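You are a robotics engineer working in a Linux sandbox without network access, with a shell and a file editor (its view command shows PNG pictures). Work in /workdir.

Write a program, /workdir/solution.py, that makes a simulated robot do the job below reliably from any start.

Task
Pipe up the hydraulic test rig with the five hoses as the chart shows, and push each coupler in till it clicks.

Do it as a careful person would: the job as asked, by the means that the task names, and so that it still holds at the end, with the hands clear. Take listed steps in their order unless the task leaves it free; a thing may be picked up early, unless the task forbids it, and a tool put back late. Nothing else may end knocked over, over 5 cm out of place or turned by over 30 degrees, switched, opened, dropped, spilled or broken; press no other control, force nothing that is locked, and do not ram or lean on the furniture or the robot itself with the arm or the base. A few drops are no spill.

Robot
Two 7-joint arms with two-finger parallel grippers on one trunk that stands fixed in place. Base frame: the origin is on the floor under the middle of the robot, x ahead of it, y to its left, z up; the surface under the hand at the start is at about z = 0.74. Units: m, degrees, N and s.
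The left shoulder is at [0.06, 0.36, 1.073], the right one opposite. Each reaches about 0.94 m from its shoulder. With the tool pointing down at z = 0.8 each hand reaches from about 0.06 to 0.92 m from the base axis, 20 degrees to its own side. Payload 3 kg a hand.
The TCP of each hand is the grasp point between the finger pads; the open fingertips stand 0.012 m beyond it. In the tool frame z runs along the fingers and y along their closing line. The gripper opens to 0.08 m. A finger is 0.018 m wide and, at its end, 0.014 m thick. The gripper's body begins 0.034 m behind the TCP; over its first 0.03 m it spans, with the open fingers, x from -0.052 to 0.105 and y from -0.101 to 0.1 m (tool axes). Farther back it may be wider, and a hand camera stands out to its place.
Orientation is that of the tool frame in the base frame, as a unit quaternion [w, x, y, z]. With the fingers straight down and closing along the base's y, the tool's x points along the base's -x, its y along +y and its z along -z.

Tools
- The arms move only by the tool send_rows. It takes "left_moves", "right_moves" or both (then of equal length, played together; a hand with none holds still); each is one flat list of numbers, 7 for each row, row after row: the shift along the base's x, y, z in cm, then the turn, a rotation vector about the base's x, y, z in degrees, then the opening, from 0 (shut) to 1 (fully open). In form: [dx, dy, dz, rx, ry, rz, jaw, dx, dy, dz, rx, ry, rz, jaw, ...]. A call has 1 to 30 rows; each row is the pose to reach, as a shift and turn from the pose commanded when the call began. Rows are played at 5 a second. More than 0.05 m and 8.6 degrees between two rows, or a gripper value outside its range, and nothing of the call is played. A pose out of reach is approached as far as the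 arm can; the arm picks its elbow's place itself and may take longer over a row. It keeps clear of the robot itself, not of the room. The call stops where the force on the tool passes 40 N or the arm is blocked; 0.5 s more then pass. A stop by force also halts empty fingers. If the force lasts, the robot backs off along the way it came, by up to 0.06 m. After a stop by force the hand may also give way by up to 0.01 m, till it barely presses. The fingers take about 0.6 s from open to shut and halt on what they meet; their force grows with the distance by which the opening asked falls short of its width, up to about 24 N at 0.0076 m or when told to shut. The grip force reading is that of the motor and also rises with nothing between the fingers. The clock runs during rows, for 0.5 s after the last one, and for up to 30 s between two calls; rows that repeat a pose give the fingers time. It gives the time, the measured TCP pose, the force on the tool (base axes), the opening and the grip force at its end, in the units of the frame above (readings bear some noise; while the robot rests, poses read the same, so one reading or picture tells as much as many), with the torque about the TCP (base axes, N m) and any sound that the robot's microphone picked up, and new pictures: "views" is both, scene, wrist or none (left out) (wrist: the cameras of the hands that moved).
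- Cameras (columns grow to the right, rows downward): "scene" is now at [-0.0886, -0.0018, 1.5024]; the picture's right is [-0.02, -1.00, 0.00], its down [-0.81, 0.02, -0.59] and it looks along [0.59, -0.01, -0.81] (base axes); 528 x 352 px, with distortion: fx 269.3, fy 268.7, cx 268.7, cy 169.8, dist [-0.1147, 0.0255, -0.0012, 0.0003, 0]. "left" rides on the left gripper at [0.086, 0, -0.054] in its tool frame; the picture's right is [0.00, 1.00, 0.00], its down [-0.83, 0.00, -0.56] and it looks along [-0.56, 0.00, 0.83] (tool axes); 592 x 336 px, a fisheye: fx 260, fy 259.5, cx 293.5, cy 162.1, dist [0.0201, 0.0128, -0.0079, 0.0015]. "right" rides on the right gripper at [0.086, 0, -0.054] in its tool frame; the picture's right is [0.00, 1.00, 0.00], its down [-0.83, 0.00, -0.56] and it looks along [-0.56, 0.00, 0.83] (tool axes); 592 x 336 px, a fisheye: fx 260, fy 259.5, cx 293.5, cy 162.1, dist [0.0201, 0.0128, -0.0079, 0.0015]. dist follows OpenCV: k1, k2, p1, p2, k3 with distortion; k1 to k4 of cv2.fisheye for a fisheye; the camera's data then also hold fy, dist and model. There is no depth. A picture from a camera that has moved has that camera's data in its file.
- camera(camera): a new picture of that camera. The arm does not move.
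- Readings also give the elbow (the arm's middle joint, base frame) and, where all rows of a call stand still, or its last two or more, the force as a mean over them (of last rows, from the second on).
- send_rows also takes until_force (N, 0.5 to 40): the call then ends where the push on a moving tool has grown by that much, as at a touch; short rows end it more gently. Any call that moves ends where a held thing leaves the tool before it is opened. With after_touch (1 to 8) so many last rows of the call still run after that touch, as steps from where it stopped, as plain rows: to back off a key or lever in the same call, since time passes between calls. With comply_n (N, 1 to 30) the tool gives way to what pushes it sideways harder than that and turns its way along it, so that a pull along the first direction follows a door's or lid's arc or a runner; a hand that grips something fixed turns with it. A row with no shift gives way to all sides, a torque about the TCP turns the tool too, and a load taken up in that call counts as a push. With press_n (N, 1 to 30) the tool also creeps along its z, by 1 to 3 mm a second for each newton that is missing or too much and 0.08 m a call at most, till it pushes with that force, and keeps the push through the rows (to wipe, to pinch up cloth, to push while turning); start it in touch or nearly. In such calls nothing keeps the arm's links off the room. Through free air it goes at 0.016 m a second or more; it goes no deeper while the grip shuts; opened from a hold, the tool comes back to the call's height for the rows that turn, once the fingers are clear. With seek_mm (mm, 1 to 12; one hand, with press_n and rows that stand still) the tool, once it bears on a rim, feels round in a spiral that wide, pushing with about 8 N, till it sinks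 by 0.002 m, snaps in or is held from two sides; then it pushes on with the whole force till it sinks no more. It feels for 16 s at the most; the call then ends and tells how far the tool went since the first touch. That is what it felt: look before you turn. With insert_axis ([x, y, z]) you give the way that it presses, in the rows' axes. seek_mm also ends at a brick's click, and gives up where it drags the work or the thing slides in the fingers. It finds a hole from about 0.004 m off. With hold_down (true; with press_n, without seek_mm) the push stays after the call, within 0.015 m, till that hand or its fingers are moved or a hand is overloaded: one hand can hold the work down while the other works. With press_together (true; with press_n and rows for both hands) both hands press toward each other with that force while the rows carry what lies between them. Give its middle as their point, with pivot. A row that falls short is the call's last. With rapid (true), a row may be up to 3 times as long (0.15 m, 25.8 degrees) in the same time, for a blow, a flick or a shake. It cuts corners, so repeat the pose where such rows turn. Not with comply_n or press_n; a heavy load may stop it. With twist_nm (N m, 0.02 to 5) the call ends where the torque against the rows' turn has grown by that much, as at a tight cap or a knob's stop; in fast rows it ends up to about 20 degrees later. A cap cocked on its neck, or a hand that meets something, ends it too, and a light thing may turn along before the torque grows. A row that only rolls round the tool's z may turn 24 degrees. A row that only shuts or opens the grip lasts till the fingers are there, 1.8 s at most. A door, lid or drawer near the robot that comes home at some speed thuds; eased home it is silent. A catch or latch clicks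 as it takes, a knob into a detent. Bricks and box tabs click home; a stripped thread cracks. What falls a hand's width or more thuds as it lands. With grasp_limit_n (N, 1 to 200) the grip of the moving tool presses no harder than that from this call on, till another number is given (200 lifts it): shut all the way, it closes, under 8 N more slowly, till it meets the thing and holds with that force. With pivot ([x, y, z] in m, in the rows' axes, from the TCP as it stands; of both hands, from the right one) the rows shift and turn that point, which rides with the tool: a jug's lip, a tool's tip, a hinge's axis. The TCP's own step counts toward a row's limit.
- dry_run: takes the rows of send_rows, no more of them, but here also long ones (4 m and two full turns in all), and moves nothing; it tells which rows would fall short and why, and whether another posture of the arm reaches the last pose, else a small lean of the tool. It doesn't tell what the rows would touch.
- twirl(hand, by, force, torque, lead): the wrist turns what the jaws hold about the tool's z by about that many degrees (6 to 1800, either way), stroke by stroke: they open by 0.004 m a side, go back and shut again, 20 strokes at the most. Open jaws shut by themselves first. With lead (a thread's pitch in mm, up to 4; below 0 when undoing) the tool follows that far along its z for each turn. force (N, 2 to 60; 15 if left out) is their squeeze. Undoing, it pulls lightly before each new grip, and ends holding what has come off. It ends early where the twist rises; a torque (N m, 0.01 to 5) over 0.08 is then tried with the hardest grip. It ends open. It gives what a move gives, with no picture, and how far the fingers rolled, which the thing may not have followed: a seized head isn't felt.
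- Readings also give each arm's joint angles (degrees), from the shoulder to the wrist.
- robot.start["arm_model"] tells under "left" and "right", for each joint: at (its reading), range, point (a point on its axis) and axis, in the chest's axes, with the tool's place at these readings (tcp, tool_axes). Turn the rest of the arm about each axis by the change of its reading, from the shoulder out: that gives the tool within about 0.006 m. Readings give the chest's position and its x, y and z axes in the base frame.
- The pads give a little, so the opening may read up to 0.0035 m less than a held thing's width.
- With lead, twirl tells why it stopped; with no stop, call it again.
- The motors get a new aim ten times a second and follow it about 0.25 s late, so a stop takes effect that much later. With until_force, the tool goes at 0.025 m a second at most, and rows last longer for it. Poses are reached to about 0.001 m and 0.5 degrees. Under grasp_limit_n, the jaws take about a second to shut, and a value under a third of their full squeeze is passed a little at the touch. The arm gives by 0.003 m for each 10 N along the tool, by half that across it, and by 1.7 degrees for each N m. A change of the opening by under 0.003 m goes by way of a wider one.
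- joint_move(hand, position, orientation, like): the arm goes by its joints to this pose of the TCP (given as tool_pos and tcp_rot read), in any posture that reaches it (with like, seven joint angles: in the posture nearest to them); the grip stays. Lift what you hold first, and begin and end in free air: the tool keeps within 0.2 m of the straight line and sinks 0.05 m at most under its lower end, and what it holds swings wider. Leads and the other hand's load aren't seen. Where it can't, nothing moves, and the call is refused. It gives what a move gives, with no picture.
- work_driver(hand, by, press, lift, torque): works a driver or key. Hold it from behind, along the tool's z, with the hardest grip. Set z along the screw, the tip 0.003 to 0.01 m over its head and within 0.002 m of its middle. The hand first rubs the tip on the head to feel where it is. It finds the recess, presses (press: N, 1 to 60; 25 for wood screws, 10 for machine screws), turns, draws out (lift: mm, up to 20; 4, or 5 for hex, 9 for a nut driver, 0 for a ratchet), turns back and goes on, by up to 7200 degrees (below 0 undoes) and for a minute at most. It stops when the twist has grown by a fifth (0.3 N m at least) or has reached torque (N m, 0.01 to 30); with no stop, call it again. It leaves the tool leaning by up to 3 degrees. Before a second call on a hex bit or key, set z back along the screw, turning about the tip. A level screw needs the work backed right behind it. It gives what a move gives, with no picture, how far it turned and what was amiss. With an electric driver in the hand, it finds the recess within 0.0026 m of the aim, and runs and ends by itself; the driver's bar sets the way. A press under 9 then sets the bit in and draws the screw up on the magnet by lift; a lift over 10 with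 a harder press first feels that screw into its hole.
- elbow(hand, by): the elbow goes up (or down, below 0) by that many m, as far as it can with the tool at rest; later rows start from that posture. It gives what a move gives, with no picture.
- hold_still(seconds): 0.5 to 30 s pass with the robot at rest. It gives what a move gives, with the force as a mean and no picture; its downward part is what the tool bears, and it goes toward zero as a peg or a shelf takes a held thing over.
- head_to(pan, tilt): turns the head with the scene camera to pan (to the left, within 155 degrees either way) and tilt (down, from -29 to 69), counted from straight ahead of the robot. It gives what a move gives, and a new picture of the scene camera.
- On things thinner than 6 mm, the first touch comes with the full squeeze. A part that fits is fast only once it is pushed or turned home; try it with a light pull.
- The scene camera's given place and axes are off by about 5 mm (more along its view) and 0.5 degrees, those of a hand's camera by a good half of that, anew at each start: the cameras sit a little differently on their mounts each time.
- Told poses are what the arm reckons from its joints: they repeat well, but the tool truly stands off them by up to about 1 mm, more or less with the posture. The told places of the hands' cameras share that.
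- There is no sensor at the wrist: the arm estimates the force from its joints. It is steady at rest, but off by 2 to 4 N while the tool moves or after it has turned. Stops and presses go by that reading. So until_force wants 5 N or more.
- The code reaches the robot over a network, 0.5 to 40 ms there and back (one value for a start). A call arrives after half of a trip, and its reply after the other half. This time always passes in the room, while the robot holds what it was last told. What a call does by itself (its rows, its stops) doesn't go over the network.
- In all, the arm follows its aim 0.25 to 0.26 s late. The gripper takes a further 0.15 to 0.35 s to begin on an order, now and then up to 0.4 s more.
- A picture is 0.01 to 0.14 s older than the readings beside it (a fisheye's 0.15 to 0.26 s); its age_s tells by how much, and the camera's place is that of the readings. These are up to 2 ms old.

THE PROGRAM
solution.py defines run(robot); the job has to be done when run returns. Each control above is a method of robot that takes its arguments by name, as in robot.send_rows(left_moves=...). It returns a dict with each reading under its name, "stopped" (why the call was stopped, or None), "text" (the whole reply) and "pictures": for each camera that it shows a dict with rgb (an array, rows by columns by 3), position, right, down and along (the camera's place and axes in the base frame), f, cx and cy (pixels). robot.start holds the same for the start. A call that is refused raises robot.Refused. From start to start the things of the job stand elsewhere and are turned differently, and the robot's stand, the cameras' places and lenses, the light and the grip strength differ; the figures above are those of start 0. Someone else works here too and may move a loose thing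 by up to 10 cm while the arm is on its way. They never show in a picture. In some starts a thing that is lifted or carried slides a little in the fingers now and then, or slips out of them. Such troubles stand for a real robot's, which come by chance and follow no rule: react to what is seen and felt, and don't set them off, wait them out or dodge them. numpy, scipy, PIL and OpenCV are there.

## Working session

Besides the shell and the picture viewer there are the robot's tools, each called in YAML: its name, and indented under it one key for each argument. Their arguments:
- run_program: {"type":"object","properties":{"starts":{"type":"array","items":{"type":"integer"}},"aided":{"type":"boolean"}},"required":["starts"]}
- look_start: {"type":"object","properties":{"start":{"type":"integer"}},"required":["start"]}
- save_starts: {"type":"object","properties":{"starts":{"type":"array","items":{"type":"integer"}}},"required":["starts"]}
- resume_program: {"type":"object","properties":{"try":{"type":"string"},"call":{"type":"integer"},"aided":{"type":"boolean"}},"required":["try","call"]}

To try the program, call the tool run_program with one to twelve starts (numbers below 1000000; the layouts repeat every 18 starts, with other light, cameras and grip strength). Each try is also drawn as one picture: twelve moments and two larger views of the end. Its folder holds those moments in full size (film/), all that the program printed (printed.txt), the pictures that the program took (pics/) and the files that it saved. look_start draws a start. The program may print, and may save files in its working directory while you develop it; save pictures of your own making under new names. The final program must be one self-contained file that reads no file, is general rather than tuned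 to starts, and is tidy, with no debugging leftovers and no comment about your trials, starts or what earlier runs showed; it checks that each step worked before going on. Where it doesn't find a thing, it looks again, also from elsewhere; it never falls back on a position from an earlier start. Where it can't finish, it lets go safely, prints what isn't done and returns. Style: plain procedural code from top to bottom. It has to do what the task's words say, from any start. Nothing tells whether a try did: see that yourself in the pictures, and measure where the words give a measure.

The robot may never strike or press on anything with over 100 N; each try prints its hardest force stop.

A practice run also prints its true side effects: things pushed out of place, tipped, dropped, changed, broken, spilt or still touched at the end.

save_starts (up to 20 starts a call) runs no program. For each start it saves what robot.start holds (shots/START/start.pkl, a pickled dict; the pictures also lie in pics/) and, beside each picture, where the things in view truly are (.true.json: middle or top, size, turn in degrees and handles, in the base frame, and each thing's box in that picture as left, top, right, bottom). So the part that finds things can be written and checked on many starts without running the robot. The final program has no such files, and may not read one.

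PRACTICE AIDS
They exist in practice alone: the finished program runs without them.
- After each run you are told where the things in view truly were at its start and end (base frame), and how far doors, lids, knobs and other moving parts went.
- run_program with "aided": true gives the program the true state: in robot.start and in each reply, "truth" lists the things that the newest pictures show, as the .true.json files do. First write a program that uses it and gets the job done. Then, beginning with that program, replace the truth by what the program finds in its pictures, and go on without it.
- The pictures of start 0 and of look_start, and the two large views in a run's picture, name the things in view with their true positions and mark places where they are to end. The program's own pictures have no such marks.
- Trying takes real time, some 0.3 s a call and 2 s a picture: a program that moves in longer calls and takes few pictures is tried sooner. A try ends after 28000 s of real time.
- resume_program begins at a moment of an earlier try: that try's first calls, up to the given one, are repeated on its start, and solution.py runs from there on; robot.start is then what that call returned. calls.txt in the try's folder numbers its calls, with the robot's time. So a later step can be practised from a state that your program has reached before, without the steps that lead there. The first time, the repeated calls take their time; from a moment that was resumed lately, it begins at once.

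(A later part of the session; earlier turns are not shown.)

run_program:
  starts: [1,8,11,14]
  aided: true

```text
start 1: the program ran to its end; ended at 19 s after 18 calls; force stops 0; side effects: none; picture: runs/008_start1/film.png
truly, at the start (base frame, m): blue hose middle [0.415, 0.152, 0.744]; blue hose coupler middle [0.438, 0.3, 0.746], turned 44.0 degrees; blue hose coupler middle [0.393, 0.004, 0.746], turned 49.0 degrees; red hose middle [0.616, 0.316, 0.747]; red hose coupler middle [0.675, 0.444, 0.746], turned 5.0 degrees; red hose coupler middle [0.577, 0.182, 0.746], turned 119.0 degrees; yellow hose middle [0.509, -0.212, 0.745]; yellow hose coupler middle [0.431, -0.093, 0.746], turned 18.0 degrees; yellow hose coupler middle [0.556, -0.349, 0.746], turned 169.0 degrees; green hose middle [0.538, 0.246, 0.744]; green hose coupler middle [0.53, 0.4, 0.746], turned 51.0 degrees; green hose coupler middle [0.546, 0.091, 0.746], turned 89.0 degrees; black hose middle [0.493, -0.168, 0.744]; black hose coupler middle [0.503, 0.011, 0.746], turned 67.0 degrees; black hose coupler middle [0.48, -0.348, 0.746], turned 82.0 degrees
truly, at the end (base frame, m): blue hose middle [0.415, 0.152, 0.744]; blue hose coupler middle [0.438, 0.3, 0.746], turned 44.0 degrees; blue hose coupler middle [0.393, 0.004, 0.746], turned 49.0 degrees; red hose middle [0.616, 0.316, 0.747]; red hose coupler middle [0.675, 0.444, 0.746], turned 5.0 degrees; red hose coupler middle [0.577, 0.182, 0.746], turned 119.0 degrees; yellow hose middle [0.509, -0.212, 0.745]; yellow hose coupler middle [0.431, -0.093, 0.746], turned 18.0 degrees; yellow hose coupler middle [0.556, -0.349, 0.746], turned 169.0 degrees; green hose middle [0.538, 0.246, 0.744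]; green hose coupler middle [0.53, 0.4, 0.746], turned 51.0 degrees; green hose coupler middle [0.546, 0.091, 0.746], turned 89.0 degrees; black hose middle [0.493, -0.168, 0.744]; black hose coupler middle [0.503, 0.011, 0.746], turned 67.0 degrees; black hose coupler middle [0.48, -0.348, 0.746], turned 82.0 degrees
[0 c0] [0.6174 0.0584 0.74  ] 0.050000000000000044 0.8126632706942428
[0 c0] mount [ 2.69 -0.87  3.66 -3.8   6.06 -1.51] 64
[0 c0] mount [ 0.78  0.1   5.92  1.34 -1.99 -2.3 ] 64
[2 c1]    . joint l [0.5376, 0.3186, 0.9997] F [0.4, -1.2, 0.3] w 0.0799 0.1 q [3, 6, 1, 119, 2, 77, 4] 
[3 c2]    . joint r [0.5373, -0.2024, 0.9998] F [-1.0, -1.9, 1.6] w 0.0799 0.0 q [12, 9, 5, 115, 5, 77, 14] 
[4 c3]    . send_ l [0.5371, 0.3184, 1.0004] F [1.1, 0.7, -1.0] w 0.026 0.1 q [3, 6, 1, 119, 1, 77, 4] 
[4 c4] pic 1 over left
[4 c4] [0.6138 0.0566 0.74  ] 0.3500000000000001 0.6415247875287257
[6 c5]    . send_ l [0.5674, 0.2559, 0.8652] F [-0.4, 1.3, 0.7] w 0.026 0.0 q [10, 13, 1, 141, -8, 16, 20] 
[6 c6] pic 2 ports left
[8 c7]    . send_ l [0.5683, 0.086, 0.8653] F [-0.8, 0.5, -0.3] w 0.026 0.1 q [26, 20, 2, 128, -14, 23, 41] 
[8 c8] pic 3 ports left
[8 c8] ports [0.61   0.0559 0.7403 0.1174] [(np.float64(0.24), 1.9, -0.1), (np.float64(0.17), 2.3, 0.2), (np.float64(0.074), 0.8, 0.0), (np.float64(0.17), 0.4, 0.1), (np.float64(0.074), -0.6, -0.1), (np.float64(0.037), -0.4, 0.0), (np.float64(0.0), -0.4, 0.0), (np.float64(-0.037), -0.3, -0.0), (np.float64(-0.074), -0.0, -0.0)]
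[10 c9]    . joint l [0.5292, 0.3161, 1.0006] F [-1.4, -0.4, 0.5] w 0.026 0.1 q [7, 4, -2, 121, 2, 76, 4] 
[12 c10]    . send_ r [0.5374, -0.2018, 0.9997] F [0.2, -2.3, 2.3] w 0.0263 0.1 q [12, 9, 5, 115, 5, 77, 14] 
[12 c11] pic 4 over right
[12 c11] [0.61299415 0.06014992 0.74      ] 0.26740361519657907 0.613500963412371
[14 c12]    . send_ r [0.5702, -0.1996, 0.865] F [1.6, 0.1, 0.3] w 0.0263 0.1 q [18, 15, -1, 137, -8, 19, 25] 
[14 c13] pic 5 ports right
[16 c14]    . send_ r [0.5683, -0.0194, 0.8649] F [0.1, -0.2, 1.2] w 0.0263 0.1 q [34, 25, 0, 120, -12, 28, 44] 
[16 c15] pic 6 ports right
[16 c15] ports [0.6098 0.0557 0.7417 0.0287] [(np.float64(-0.151), -0.0, 0.3), (np.float64(-0.221), 0.1, 0.2), (np.float64(-0.326), 0.0, -0.0), (np.float64(0.074), -0.1, 0.1), (np.float64(0.037), -0.0, 0.0), (np.float64(0.0), -0.0, -0.1), (np.float64(-0.037), 0.0, -0.1), (np.float64(-0.074), 0.0, -0.1), (np.float64(-0.151), 0.0, -0.2), (np.float64(-0.221), -0.1, -0.1)]
[18 c16]    . send_ r [0.6301, -0.0036, 1.0623] F [-0.7, -0.2, 0.8] w 0.0799 0.0 q [33, 16, 1, 102, -11, 50, 40] 
[18 c17] pic 7 chart right
[19 c18]    . joint r [0.5301, -0.2048, 1.0017] F [0.7, -1.0, 1.1] w 0.0799 0.1 q [19, 8, -3, 117, 6, 76, 13]

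start 8: the program ran to its end; ended at 20 s after 18 calls; force stops 0; side effects: none; picture: runs/008_start8/film.png
truly, at the start (base frame, m): blue hose middle [0.362, 0.321, 0.744]; blue hose coupler middle [0.361, 0.471, 0.746], turned 53.0 degrees; blue hose coupler middle [0.363, 0.172, 0.746], turned 58.0 degrees; red hose middle [0.501, 0.283, 0.744]; red hose coupler middle [0.504, 0.423, 0.746], turned -41.0 degrees; red hose coupler middle [0.496, 0.143, 0.746], turned 45.0 degrees; yellow hose middle [0.479, -0.176, 0.744]; yellow hose coupler middle [0.475, -0.031, 0.746], turned 62.0 degrees; yellow hose coupler middle [0.483, -0.321, 0.746], turned 53.0 degrees; green hose middle [0.507, 0.383, 0.744]; green hose coupler middle [0.502, 0.538, 0.746], turned 65.0 degrees; green hose coupler middle [0.513, 0.229, 0.747], turned -84.0 degrees; black hose middle [0.37, -0.072, 0.744]; black hose coupler middle [0.347, 0.107, 0.746], turned 69.0 degrees; black hose coupler middle [0.393, -0.251, 0.746], turned 103.0 degrees; hose chart middle [0.821, -0.03, 0.873], turned -86.0 degrees
truly, at the end (base frame, m): blue hose middle [0.362, 0.321, 0.744]; blue hose coupler middle [0.361, 0.471, 0.746], turned 53.0 degrees; blue hose coupler middle [0.363, 0.172, 0.746], turned 58.0 degrees; red hose middle [0.501, 0.283, 0.744]; red hose coupler middle [0.504, 0.423, 0.746], turned -41.0 degrees; red hose coupler middle [0.496, 0.143, 0.746], turned 45.0 degrees; yellow hose middle [0.479, -0.176, 0.744]; yellow hose coupler middle [0.475, -0.031, 0.746], turned 62.0 degrees; yellow hose coupler middle [0.483, -0.321, 0.746], turned 53.0 degrees; green hose middle [0.507, 0.383, 0.744]; green hose coupler middle [0.502, 0.538, 0.746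], turned 65.0 degrees; green hose coupler middle [0.513, 0.229, 0.747], turned -84.0 degrees; black hose middle [0.37, -0.072, 0.744]; black hose coupler middle [0.347, 0.107, 0.746], turned 69.0 degrees; black hose coupler middle [0.393, -0.251, 0.746], turned 103.0 degrees; hose chart middle [0.821, -0.03, 0.873], turned -86.0 degrees
[0 c0] [0.5582 0.1136 0.74  ] 0.0 0.8308890571468074
[0 c0] mount [ 0.37  1.84 -4.49  2.88 -1.47  1.67] 60
[0 c0] mount [-0.17 -0.64  4.69  3.31 -0.44 -1.15] 64
[2 c1]    . joint l [0.4783, 0.3744, 0.9992] F [0.8, -0.4, -0.7] w 0.0799 0.1 q [-1, -4, -1, 132, -1, 74, -1] 
[3 c2]    . joint r [0.4779, -0.1468, 0.9998] F [-1.0, -0.7, -0.4] w 0.0799 0.1 q [19, 3, 5, 124, 9, 74, 20] 
[5 c3]    . send_ l [0.478, 0.374, 0.9996] F [1.0, -0.1, 0.4] w 0.026 0.0 q [-1, -4, 0, 132, -1, 74, -1] 
[5 c4] pic 1 over left
[5 c4] [0.5636 0.1028 0.74  ] 0.44999999999999996 0.6271783515644772
[7 c5]    . send_ l [0.5171, 0.3015, 0.8661] F [-0.8, -0.2, 0.4] w 0.026 0.0 q [4, 6, 3, 151, -6, 13, 13] 
[7 c6] pic 2 ports left
[9 c7]    . send_ l [0.5184, 0.1316, 0.8659] F [-0.1, 0.1, -0.2] w 0.026 0.1 q [20, 13, 6, 141, -17, 19, 42] 
[9 c8] pic 3 ports left
[9 c8] ports [0.5602 0.1066 0.741  0.088 ] [(np.float64(0.24), 1.0, -0.0), (np.float64(0.17), 1.3, 0.1), (np.float64(0.074), 0.2, 0.0), (np.float64(0.037), 0.2, 0.0), (np.float64(0.17), 0.4, 0.1), (np.float64(0.074), -0.6, -0.1), (np.float64(0.037), -0.5, -0.0), (np.float64(0.0), -0.4, -0.0), (np.float64(-0.037), -0.3, -0.1), (np.float64(-0.074), 0.0, 0.0)]
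[11 c9]    . joint l [0.4797, 0.367, 1.001] F [-0.3, -0.4, -1.2] w 0.026 0.0 q [3, -4, -4, 132, 0, 74, 0] 
[13 c10]    . send_ r [0.4783, -0.1466, 0.9999] F [-1.2, -0.8, 0.1] w 0.0258 0.0 q [19, 3, 5, 123, 9, 74, 20] 
[13 c11] pic 4 over right
[13 c11] [0.56442488 0.10542566 0.74      ] 0.537968751676168 0.6293737193803514
[14 c12]    . send_ r [0.5221, -0.1544, 0.8655] F [-0.7, -0.8, -0.5] w 0.0258 0.1 q [22, 12, 1, 142, -14, 18, 36] 
[14 c13] pic 5 ports right
[16 c14]    . send_ r [0.5207, 0.0256, 0.8648] F [0.6, -0.2, -0.1] w 0.0258 0.1 q [39, 24, 2, 122, -15, 28, 53] 
[16 c15] pic 6 ports right
[16 c15] ports [ 0.5593  0.1063  0.7415 -0.137 ] [(np.float64(-0.151), 0.1, 0.3), (np.float64(-0.221), -0.0, 0.2), (np.float64(-0.326), -0.2, -0.1), (np.float64(0.074), -0.0, 0.0), (np.float64(0.037), -0.0, -0.0), (np.float64(-0.037), 0.0, -0.1), (np.float64(-0.074), -0.0, -0.1), (np.float64(-0.151), 0.1, -0.1), (np.float64(-0.221), 0.2, -0.0)]
[18 c16]    . send_ r [0.5796, 0.0467, 1.0622] F [-0.5, -0.3, -0.1] w 0.0799 0.0 q [38, 14, 2, 105, -13, 51, 48] 
[18 c17] pic 7 chart right
[20 c18]    . joint r [0.4785, -0.1537, 1.0013] F [-0.7, -1.3, 0.3] w 0.0799 0.0 q [24, 2, -1, 124, 9, 74, 19]

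start 11: the program ran to its end; ended at 21 s after 18 calls; force stops 0; side effects: none; picture: runs/008_start11/film.png
truly, at the start (base frame, m): blue hose middle [0.573, 0.388, 0.744]; blue hose coupler middle [0.549, 0.536, 0.746], turned 82.0 degrees; blue hose coupler middle [0.597, 0.24, 0.746], turned 115.0 degrees; red hose middle [0.494, 0.227, 0.744]; red hose coupler middle [0.569, 0.346, 0.751], turned 12.0 degrees; red hose coupler middle [0.432, 0.102, 0.746], turned 101.0 degrees; yellow hose middle [0.603, -0.142, 0.744]; yellow hose coupler middle [0.567, -0.002, 0.746], turned 75.0 degrees; yellow hose coupler middle [0.639, -0.283, 0.746], turned 66.0 degrees; green hose middle [0.527, 0.275, 0.745]; green hose coupler middle [0.544, 0.43, 0.746], turned 150.0 degrees; green hose coupler middle [0.507, 0.121, 0.746], turned -29.0 degrees; black hose middle [0.573, -0.063, 0.744]; black hose coupler middle [0.602, 0.115, 0.746], turned 56.0 degrees; black hose coupler middle [0.542, -0.24, 0.746], turned 86.0 degrees
truly, at the end (base frame, m): blue hose middle [0.573, 0.388, 0.744]; blue hose coupler middle [0.549, 0.536, 0.746], turned 82.0 degrees; blue hose coupler middle [0.597, 0.24, 0.746], turned 115.0 degrees; red hose middle [0.494, 0.227, 0.744]; red hose coupler middle [0.569, 0.346, 0.751], turned 12.0 degrees; red hose coupler middle [0.432, 0.102, 0.746], turned 101.0 degrees; yellow hose middle [0.603, -0.142, 0.744]; yellow hose coupler middle [0.567, -0.002, 0.746], turned 75.0 degrees; yellow hose coupler middle [0.639, -0.283, 0.746], turned 66.0 degrees; green hose middle [0.527, 0.275, 0.745]; green hose coupler middle [0.544, 0.43, 0.746], turned 150.0 degrees; green hose coupler middle [0.507, 0.121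, 0.746], turned -29.0 degrees; black hose middle [0.573, -0.063, 0.744]; black hose coupler middle [0.602, 0.115, 0.746], turned 56.0 degrees; black hose coupler middle [0.542, -0.24, 0.746], turned 86.0 degrees; hose chart middle [0.955, 0.014, 0.873], turned -90.0 degrees
[0 c0] [0.6582 0.1064 0.74  ] -0.6 0.778166227772939
[0 c0] mount [ 0.99  0.86 -0.8   0.17 -0.77  2.02] 64
[0 c0] mount [ 1.81 -1.53 -4.44  2.02 -0.95 -2.64] 64
[2 c1]    . joint l [0.5808, 0.3675, 0.9994] F [-0.4, 1.2, -0.8] w 0.08 0.0 q [0, 12, 0, 110, 0, 79, -1] 
[4 c2]    . joint r [0.5756, -0.1527, 0.9997] F [1.1, -0.5, 1.5] w 0.08 0.0 q [16, 18, 4, 103, 6, 80, 18] 
[5 c3]    . send_ l [0.5807, 0.3674, 0.9997] F [-0.3, 1.7, 0.0] w 0.0257 0.0 q [0, 12, 0, 110, 0, 79, -1] 
[5 c4] pic 1 over left
[5 c4] [0.6636 0.1064 0.74  ] 0.30000000000000004 0.6423196380615616
[7 c5]    . send_ l [0.6175, 0.3058, 0.8656] F [-0.5, 0.1, 0.3] w 0.0257 0.1 q [5, 18, 0, 132, -4, 20, 9] 
[7 c6] pic 2 ports left
[9 c7]    . send_ l [0.6187, 0.1359, 0.8653] F [1.3, -0.7, 0.6] w 0.0257 0.1 q [22, 24, 0, 123, -9, 25, 31] 
[9 c8] pic 3 ports left
[9 c8] ports [0.6599 0.1054 0.7402 0.1752] [(np.float64(0.24), 1.0, -0.0), (np.float64(0.17), 1.1, 0.2), (np.float64(0.074), 0.1, 0.0), (np.float64(0.037), 0.2, 0.0), (np.float64(0.17), 0.3, -0.1), (np.float64(0.074), -0.7, -0.1), (np.float64(0.037), -0.6, -0.0), (np.float64(0.0), -0.4, -0.0), (np.float64(-0.037), -0.1, -0.0), (np.float64(-0.074), 0.0, -0.0)]
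[12 c9]    . joint l [0.579, 0.3649, 1.0001] F [0.6, 0.5, -0.3] w 0.0257 0.0 q [0, 12, -1, 111, 0, 79, -1] 
[13 c10]    . send_ r [0.5756, -0.1526, 1.0002] F [1.7, 0.7, 0.6] w 0.026 0.0 q [16, 18, 4, 103, 7, 80, 18] 
[13 c11] pic 4 over right
[13 c11] [0.66712413 0.10837006 0.74      ] 0.025214179006713855 0.6496097490184778
[15 c12]    . send_ r [0.622, -0.1516, 0.8657] F [-0.4, 0.4, 1.3] w 0.026 0.0 q [22, 23, -1, 124, -7, 24, 27] 
[15 c13] pic 5 ports right
[17 c14]    . send_ r [0.6217, 0.0284, 0.8656] F [0.8, 0.1, 1.4] w 0.026 0.1 q [36, 35, 0, 103, -10, 34, 43] 
[17 c15] pic 6 ports right
[17 c15] ports [ 0.6613  0.1063  0.7424 -0.0724] [(np.float64(-0.151), -0.1, 0.2), (np.float64(-0.221), 0.1, 0.1), (np.float64(-0.326), -0.1, -0.1), (np.float64(0.074), -0.3, -0.0), (np.float64(0.037), -0.1, -0.1), (np.float64(0.0), 0.1, -0.1), (np.float64(-0.037), 0.1, -0.1), (np.float64(-0.074), 0.2, -0.1), (np.float64(-0.151), 0.0, 0.1), (np.float64(-0.221), -0.3, 0.1)]
[19 c16]    . send_ r [0.6811, 0.046, 1.0627] F [-0.6, -0.2, 0.7] w 0.08 0.0 q [35, 29, -1, 83, -10, 56, 40] 
[19 c17] pic 7 chart right
[21 c18]    . joint r [0.5812, -0.1538, 1.0024] F [0.8, -0.5, -0.5] w 0.08 0.1 q [19, 18, 0, 102, 7, 81, 17]

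start 14: the program ran to its end; ended at 20 s after 18 calls; force stops 0; side effects: none; picture: runs/008_start14/film.png
truly, at the start (base frame, m): blue hose middle [0.428, 0.192, 0.744]; blue hose coupler middle [0.406, 0.341, 0.746], turned 118.0 degrees; blue hose coupler middle [0.434, 0.042, 0.746], turned 108.0 degrees; red hose middle [0.548, 0.157, 0.744]; red hose coupler middle [0.586, 0.29, 0.746], turned 10.0 degrees; red hose coupler middle [0.526, 0.017, 0.746], turned 92.0 degrees; yellow hose middle [0.465, -0.254, 0.744]; yellow hose coupler middle [0.471, -0.109, 0.746], turned 38.0 degrees; yellow hose coupler middle [0.46, -0.399, 0.746], turned 26.0 degrees; green hose middle [0.404, -0.003, 0.744]; green hose coupler middle [0.36, 0.144, 0.746], turned 95.0 degrees; green hose coupler middle [0.424, -0.157, 0.746], turned 81.0 degrees; black hose middle [0.485, -0.425, 0.744]; black hose coupler middle [0.448, -0.249, 0.746], turned 95.0 degrees; black hose coupler middle [0.513, -0.603, 0.746], turned 106.0 degrees; box of drip pads middle [0.918, 0.283, 0.781], turned -91.0 degrees
truly, at the end (base frame, m): blue hose middle [0.428, 0.192, 0.744]; blue hose coupler middle [0.406, 0.341, 0.746], turned 118.0 degrees; blue hose coupler middle [0.434, 0.042, 0.746], turned 108.0 degrees; red hose middle [0.548, 0.157, 0.744]; red hose coupler middle [0.586, 0.29, 0.746], turned 10.0 degrees; red hose coupler middle [0.526, 0.017, 0.746], turned 92.0 degrees; yellow hose middle [0.465, -0.254, 0.744]; yellow hose coupler middle [0.471, -0.109, 0.746], turned 38.0 degrees; yellow hose coupler middle [0.46, -0.399, 0.746], turned 26.0 degrees; green hose middle [0.404, -0.003, 0.744]; green hose coupler middle [0.36, 0.144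, 0.746], turned 95.0 degrees; green hose coupler middle [0.424, -0.157, 0.746], turned 81.0 degrees; black hose middle [0.485, -0.425, 0.744]; black hose coupler middle [0.448, -0.249, 0.746], turned 95.0 degrees; black hose coupler middle [0.513, -0.603, 0.746], turned 106.0 degrees; hose chart middle [0.861, -0.13, 0.873], turned -89.0 degrees
[0 c0] [ 0.577 -0.047  0.74 ] 0.15000000000000002 0.8119287943227959
[0 c0] mount [ 0.67 -2.01  0.48  0.71  0.58 -0.44] 64
[0 c0] mount [-0.79 -0.28  6.03  4.37 -3.45  2.6 ] 61
[2 c1]    . joint l [0.4953, 0.2122, 0.9993] F [-1.4, -1.0, 1.0] w 0.0801 0.1 q [9, 2, 8, 125, 6, 74, 14] 
[3 c2]    . joint r [0.4982, -0.3074, 0.9999] F [1.4, 1.2, 1.3] w 0.0801 0.1 q [3, 0, 3, 127, 2, 75, 5] 
[5 c3]    . send_ l [0.4961, 0.2128, 0.9999] F [-1.2, 0.7, -1.0] w 0.0258 0.1 q [9, 2, 8, 124, 6, 74, 14] 
[5 c4] pic 1 over left
[5 c4] [ 0.5626 -0.0446  0.74  ] -0.15000000000000002 0.6300519144820258
[6 c5]    . send_ l [0.5193, 0.1559, 0.8661] F [-1.0, 1.3, 2.0] w 0.0258 0.0 q [22, 11, 1, 143, -13, 18, 36] 
[6 c6] pic 2 ports left
[8 c7]    . send_ l [0.5183, -0.0137, 0.8657] F [-0.2, -0.3, 1.1] w 0.0258 0.0 q [36, 22, 3, 124, -17, 27, 54] 
[8 c8] pic 3 ports left
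[8 c8] ports [ 0.5599 -0.0447  0.7406  0.1496] [(np.float64(0.24), 0.9, -0.0), (np.float64(0.17), 1.0, 0.3), (np.float64(0.074), 0.1, 0.2), (np.float64(0.037), 0.3, 0.2), (np.float64(0.17), 0.4, -0.1), (np.float64(0.074), -0.7, -0.1), (np.float64(0.037), -0.7, -0.1), (np.float64(0.0), -0.4, -0.1), (np.float64(-0.037), -0.2, -0.1), (np.float64(-0.074), -0.0, -0.0)]
[10 c9]    . joint l [0.4789, 0.2156, 1.0007] F [-0.8, -1.3, -1.5] w 0.0258 0.0 q [17, -1, 0, 128, 7, 74, 14] 
[12 c10]    . send_ r [0.4978, -0.3071, 1.0001] F [1.8, 1.8, 3.2] w 0.0258 0.1 q [3, 0, 3, 127, 2, 75, 5] 
[12 c11] pic 4 over right
[12 c11] [ 0.56233008 -0.04225742  0.74      ] 0.2995728064171699 0.6290630802898336
[14 c12]    . send_ r [0.5182, -0.3021, 0.8654] F [-0.5, 0.5, 2.2] w 0.0258 0.1 q [4, 6, 2, 151, -7, 13, 13] 
[14 c13] pic 5 ports right
[16 c14]    . send_ r [0.517, -0.1222, 0.8647] F [0.6, 0.0, 2.5] w 0.0258 0.0 q [22, 13, 4, 140, -18, 18, 43] 
[16 c15] pic 6 ports right
[16 c15] ports [ 0.56   -0.0434  0.7417 -0.0538] [(np.float64(-0.151), -0.1, 0.6), (np.float64(-0.221), 0.1, 0.5), (np.float64(-0.326), 0.0, 0.2), (np.float64(0.074), -0.3, 0.1), (np.float64(0.037), -0.2, 0.1), (np.float64(0.0), 0.0, -0.1), (np.float64(-0.037), 0.2, -0.2), (np.float64(-0.074), 0.2, -0.3), (np.float64(-0.151), -0.0, -0.3), (np.float64(-0.221), -0.4, -0.4)]
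[18 c16]    . send_ r [0.5788, -0.1031, 1.062] F [0.2, 1.1, 3.3] w 0.0801 0.0 q [21, 0, 7, 124, -10, 43, 34] 
[18 c17] pic 7 chart right
[20 c18]    . joint r [0.4793, -0.3038, 1.0017] F [1.8, 1.1, 1.1] w 0.0801 0.1 q [10, -4, -4, 131, 2, 75, 6]
```

```bash
cd /workdir; ls runs
```

```text
002_start1
003_start0
004_start0
005_start0
006_start4
007_start4
008_start1
008_start11
008_start14
008_start8
```

```bash
cd /workdir && ls . src dev runs && cat src/00_head.py src/10_geometry.py
```

```text
.:
__pycache__
build.sh
dev
pics
runs
shots
solution.py
src
start0
tmp
tools_mont.py
v.py
vp.py

dev:
base.py
dbg.py
e1.py
e2.py
e3.py
e4.py
e5.py
e6.py
lib.py
m1.py
m2.py
m3.py
t1.py
t2.py
t3.py
t4.py
t5.py

runs:
002_start1
003_start0
004_start0
005_start0
006_start4
007_start4
008_start1
008_start11
008_start14
008_start8

src:
00_head.py
10_geometry.py
20_rig.py
40_arms.py
"""Pipes up the hydraulic test rig: reads the chart, then plugs in both couplers of each hose."""

import itertools

import cv2
import numpy as np
from scipy import ndimage
from scipy.optimize import least_squares
from scipy.spatial import cKDTree
from scipy.spatial.transform import Rotation as Rot

X, Y, Z = np.eye(3)
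TABLE_Z = 0.74
HANDS = ("left", "right")
COLOURS = ("blue", "red", "yellow", "green", "black")

# The rig in its own frame: the origin lies on the table under the valve's middle port, x runs
# into the port face and y to the left. A part is x from, to, y from, to, z from, to, and a colour.
RIG_PARTS = [
    ((-0.003, 0.118, -0.370, 0.290, 0.000, 0.006), (45, 47, 52)),      # base plate
    ((0.000, 0.072, 0.205, 0.275, 0.000, 0.098), (170, 172, 178)),     # tank
    ((0.024, 0.046, 0.229, 0.251, 0.098, 0.110), (50, 52, 58)),        # its cap
    ((0.000, 0.050, 0.147, 0.193, 0.000, 0.078), (170, 130, 35)),      # pump
    ((0.050, 0.108, 0.153, 0.187, 0.000, 0.068), (130, 30, 30)),       # its motor
    ((0.000, 0.060, -0.095, 0.095, 0.000, 0.078), (165, 166, 172)),    # valve
    ((0.022, 0.038, -0.026, -0.011, 0.078, 0.090), (170, 135, 50)),    # its two levers
    ((0.022, 0.038, -0.082, -0.066, 0.078, 0.090), (170, 135, 50)),
    ((0.000, 0.060, -0.169, -0.133, 0.000, 0.078), (80, 86, 98)),      # boom ram's two feet
    ((0.000, 0.060, -0.239, -0.203, 0.000, 0.078), (80, 86, 98)),
    ((0.015, 0.040, -0.246, -0.126, 0.078, 0.102), (205, 160, 40)),    # its barrel
    ((0.018, 0.038, -0.300, -0.246, 0.082, 0.099), (110, 115, 125)),   # its rod
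    ((0.000, 0.060, -0.346, -0.306, 0.000, 0.078), (80, 86, 98)),      # tipper's foot
    ((0.012, 0.040, -0.340, -0.312, 0.078, 0.130), (50, 50, 55)),      # its barrel
    ((0.016, 0.036, -0.336, -0.316, 0.130, 0.158), (150, 150, 155)),   # its rod
]
RIG_BOXES = np.array([part[0] for part in RIG_PARTS])
PORT_NAMES = ("TANK", "PUMP", "T", "P", "A", "B", "C", "UP", "DOWN", "TIP")
PORTS = np.array([[0.0, y, 0.048] for y in
                  (0.240, 0.170, 0.074, 0.037, 0.0, -0.037, -0.074, -0.151, -0.221, -0.326)])

# The bench that the rig is bolted to, and the room kept free for the chart, in the rig's frame.
BENCH_FRONT, BENCH_LEFT, BENCH_RIGHT = -0.265, 0.550, -0.630
CHART_BOX = np.array([[0.12, 0.45, -0.45, 0.55, 0.0, 0.27]])

# The hand in the tool frame: body, front box, camera, its bracket and the wrist.
HAND_BOXES = np.array([(-0.019, 0.019, -0.102, 0.102, -0.105, -0.035), (-0.052, -0.019, -0.017, 0.017, -0.082, -0.043),
                       (0.077, 0.106, -0.013, 0.013, -0.080, -0.049), (0.019, 0.090, -0.005, 0.005, -0.100, -0.068),
                       (-0.045, 0.045, -0.085, 0.085, -0.160, -0.105)])
FINGERTIP = 0.012
CAMERA_P = np.array([0.0863, 0.0, -0.0537])
CAMERA_R = np.array([[0.0, -0.82741, -0.5616], [1.0, 0.0, 0.0], [0.0, -0.5616, 0.82741]])
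TILT = 10.0

world = {}


class Failed(Exception):
    """A step did not work."""


# ---------------------------------------------------------------- geometry and cameras

def unit(v):
    v = np.asarray(v, float)
    return v / (np.linalg.norm(v, axis=-1, keepdims=True) + 1e-12)


def norm(v):
    return np.linalg.norm(v, axis=-1)


def wrap(deg):
    return (deg + 180.0) % 360.0 - 180.0


def turn(axis, deg):
    return Rot.from_rotvec(unit(axis) * np.radians(deg)).as_matrix()


def heading(yaw):
    return np.array([np.cos(np.radians(yaw)), np.sin(np.radians(yaw)), 0.0])


def yaw_of(v):
    return float(np.degrees(np.arctan2(v[1], v[0])))


def at_height(p, z):
    return np.array([p[0], p[1], z])


def tool_axes(yaw, tilt=0.0, roll=0.0):
    """Fingers down, the hand camera looking along yaw; tilt swings the fingertips ahead."""
    return turn(Z, yaw) @ turn(X, roll) @ turn(Y, -tilt) @ np.diag([-1.0, 1.0, -1.0])


def as_view(pic):
    u, _, vt = np.linalg.svd(np.array([pic["right"], pic["down"], pic["along"]], float).T)
    return dict(rgb=np.asarray(pic["rgb"], np.float32), p=np.array(pic["position"], float), R=u @ vt,
                f=np.array([pic["f"], pic.get("fy", pic["f"])]), c=np.array([pic["cx"], pic["cy"]]),
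                k=np.array(pic.get("dist", np.zeros(5)), float), fisheye=pic.get("model") == "fisheye")


def remounted(view, mount):
    """The view with its camera shifted and turned by mount, in the camera's own axes."""
    return dict(view, p=view["p"] + view["R"] @ mount[:3], R=view["R"] @ Rot.from_rotvec(mount[3:6]).as_matrix())


def project(view, points):
    q = (np.asarray(points, float) - view["p"]) @ view["R"]
    k = view["k"]
    if view["fisheye"]:
        r = np.hypot(q[..., 0], q[..., 1]) + 1e-12
        t = np.minimum(np.arctan2(r, q[..., 2]), 1.6)
        u = t * t
        s = t * (1 + u * (k[0] + u * (k[1] + u * (k[2] + u * k[3])))) / r
        x, y = q[..., 0] * s, q[..., 1] * s
    else:
        depth = np.maximum(q[..., 2], 1e-3)
        a, b = q[..., 0] / depth, q[..., 1] / depth
        r = a * a + b * b
        g = 1 + r * (k[0] + r * (k[1] + r * k[4]))
        x = a * g + 2 * k[2] * a * b + k[3] * (r + 2 * a * a)
        y = b * g + k[2] * (r + 2 * b * b) + 2 * k[3] * a * b
    return np.stack([x, y], -1) * view["f"] + view["c"]


def rays(view, pixels):
    pixels = np.asarray(pixels, float)
    lens = np.array([[view["f"][0], 0, view["c"][0]], [0, view["f"][1], view["c"][1]], [0, 0, 1]])
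    undo = cv2.fisheye.undistortPoints if view["fisheye"] else cv2.undistortPoints
    flat = undo(pixels.reshape(-1, 1, 2), lens, view["k"]).reshape(-1, 2)
    return (unit(np.c_[flat, np.ones(len(flat))]) @ view["R"].T).reshape(pixels.shape[:-1] + (3,))


def in_picture(view, pixels, margin=2):
    rows, cols = view["rgb"].shape[:2]
    inside = ((pixels[..., 0] > margin) & (pixels[..., 0] < cols - 1 - margin)
              & (pixels[..., 1] > margin) & (pixels[..., 1] < rows - 1 - margin))
    if view["fisheye"]:
        inside = inside & (norm(pixels - view["c"]) < 0.49 * cols - margin)
    return inside


def sample(image, pixels, how=cv2.INTER_LINEAR):
    """The image's values at a two-dimensional array of pixel positions."""
    pixels = np.clip(pixels, -1e4, 1e4).astype(np.float32)
    return cv2.remap(image, pixels[..., 0], pixels[..., 1], how, borderMode=cv2.BORDER_REPLICATE)


def rays_hit_boxes(start, end, boxes, grow=0.0):
    """Whether the segments from start to end pass through any of the axis-parallel boxes."""
    way = end - start
    way = np.where(np.abs(way) < 1e-9, 1e-9, way)
    hit = np.zeros(way.shape[:-1], bool)
    for box in boxes:
        a, b = (box[0::2] - grow - start) / way, (box[1::2] + grow - start) / way
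        enter, leave = np.minimum(a, b).max(-1), np.maximum(a, b).min(-1)
        hit |= (enter < leave) & (leave > 0) & (enter < 1)
    return hit


def gap_to_boxes(points, boxes):
    """Distance of each point to the nearest axis-parallel box, below zero inside one."""
    out = np.maximum(boxes[:, 0::2] - points[..., None, :], points[..., None, :] - boxes[:, 1::2])
    return (norm(np.maximum(out, 0)) + np.minimum(out.max(-1), 0)).min(-1)


def from_rig(points):
    return world["rig_p"] + np.asarray(points, float) @ turn(Z, world["rig_yaw"]).T


def to_rig(points):
    return (np.asarray(points, float) - world["rig_p"]) @ turn(Z, world["rig_yaw"])
```

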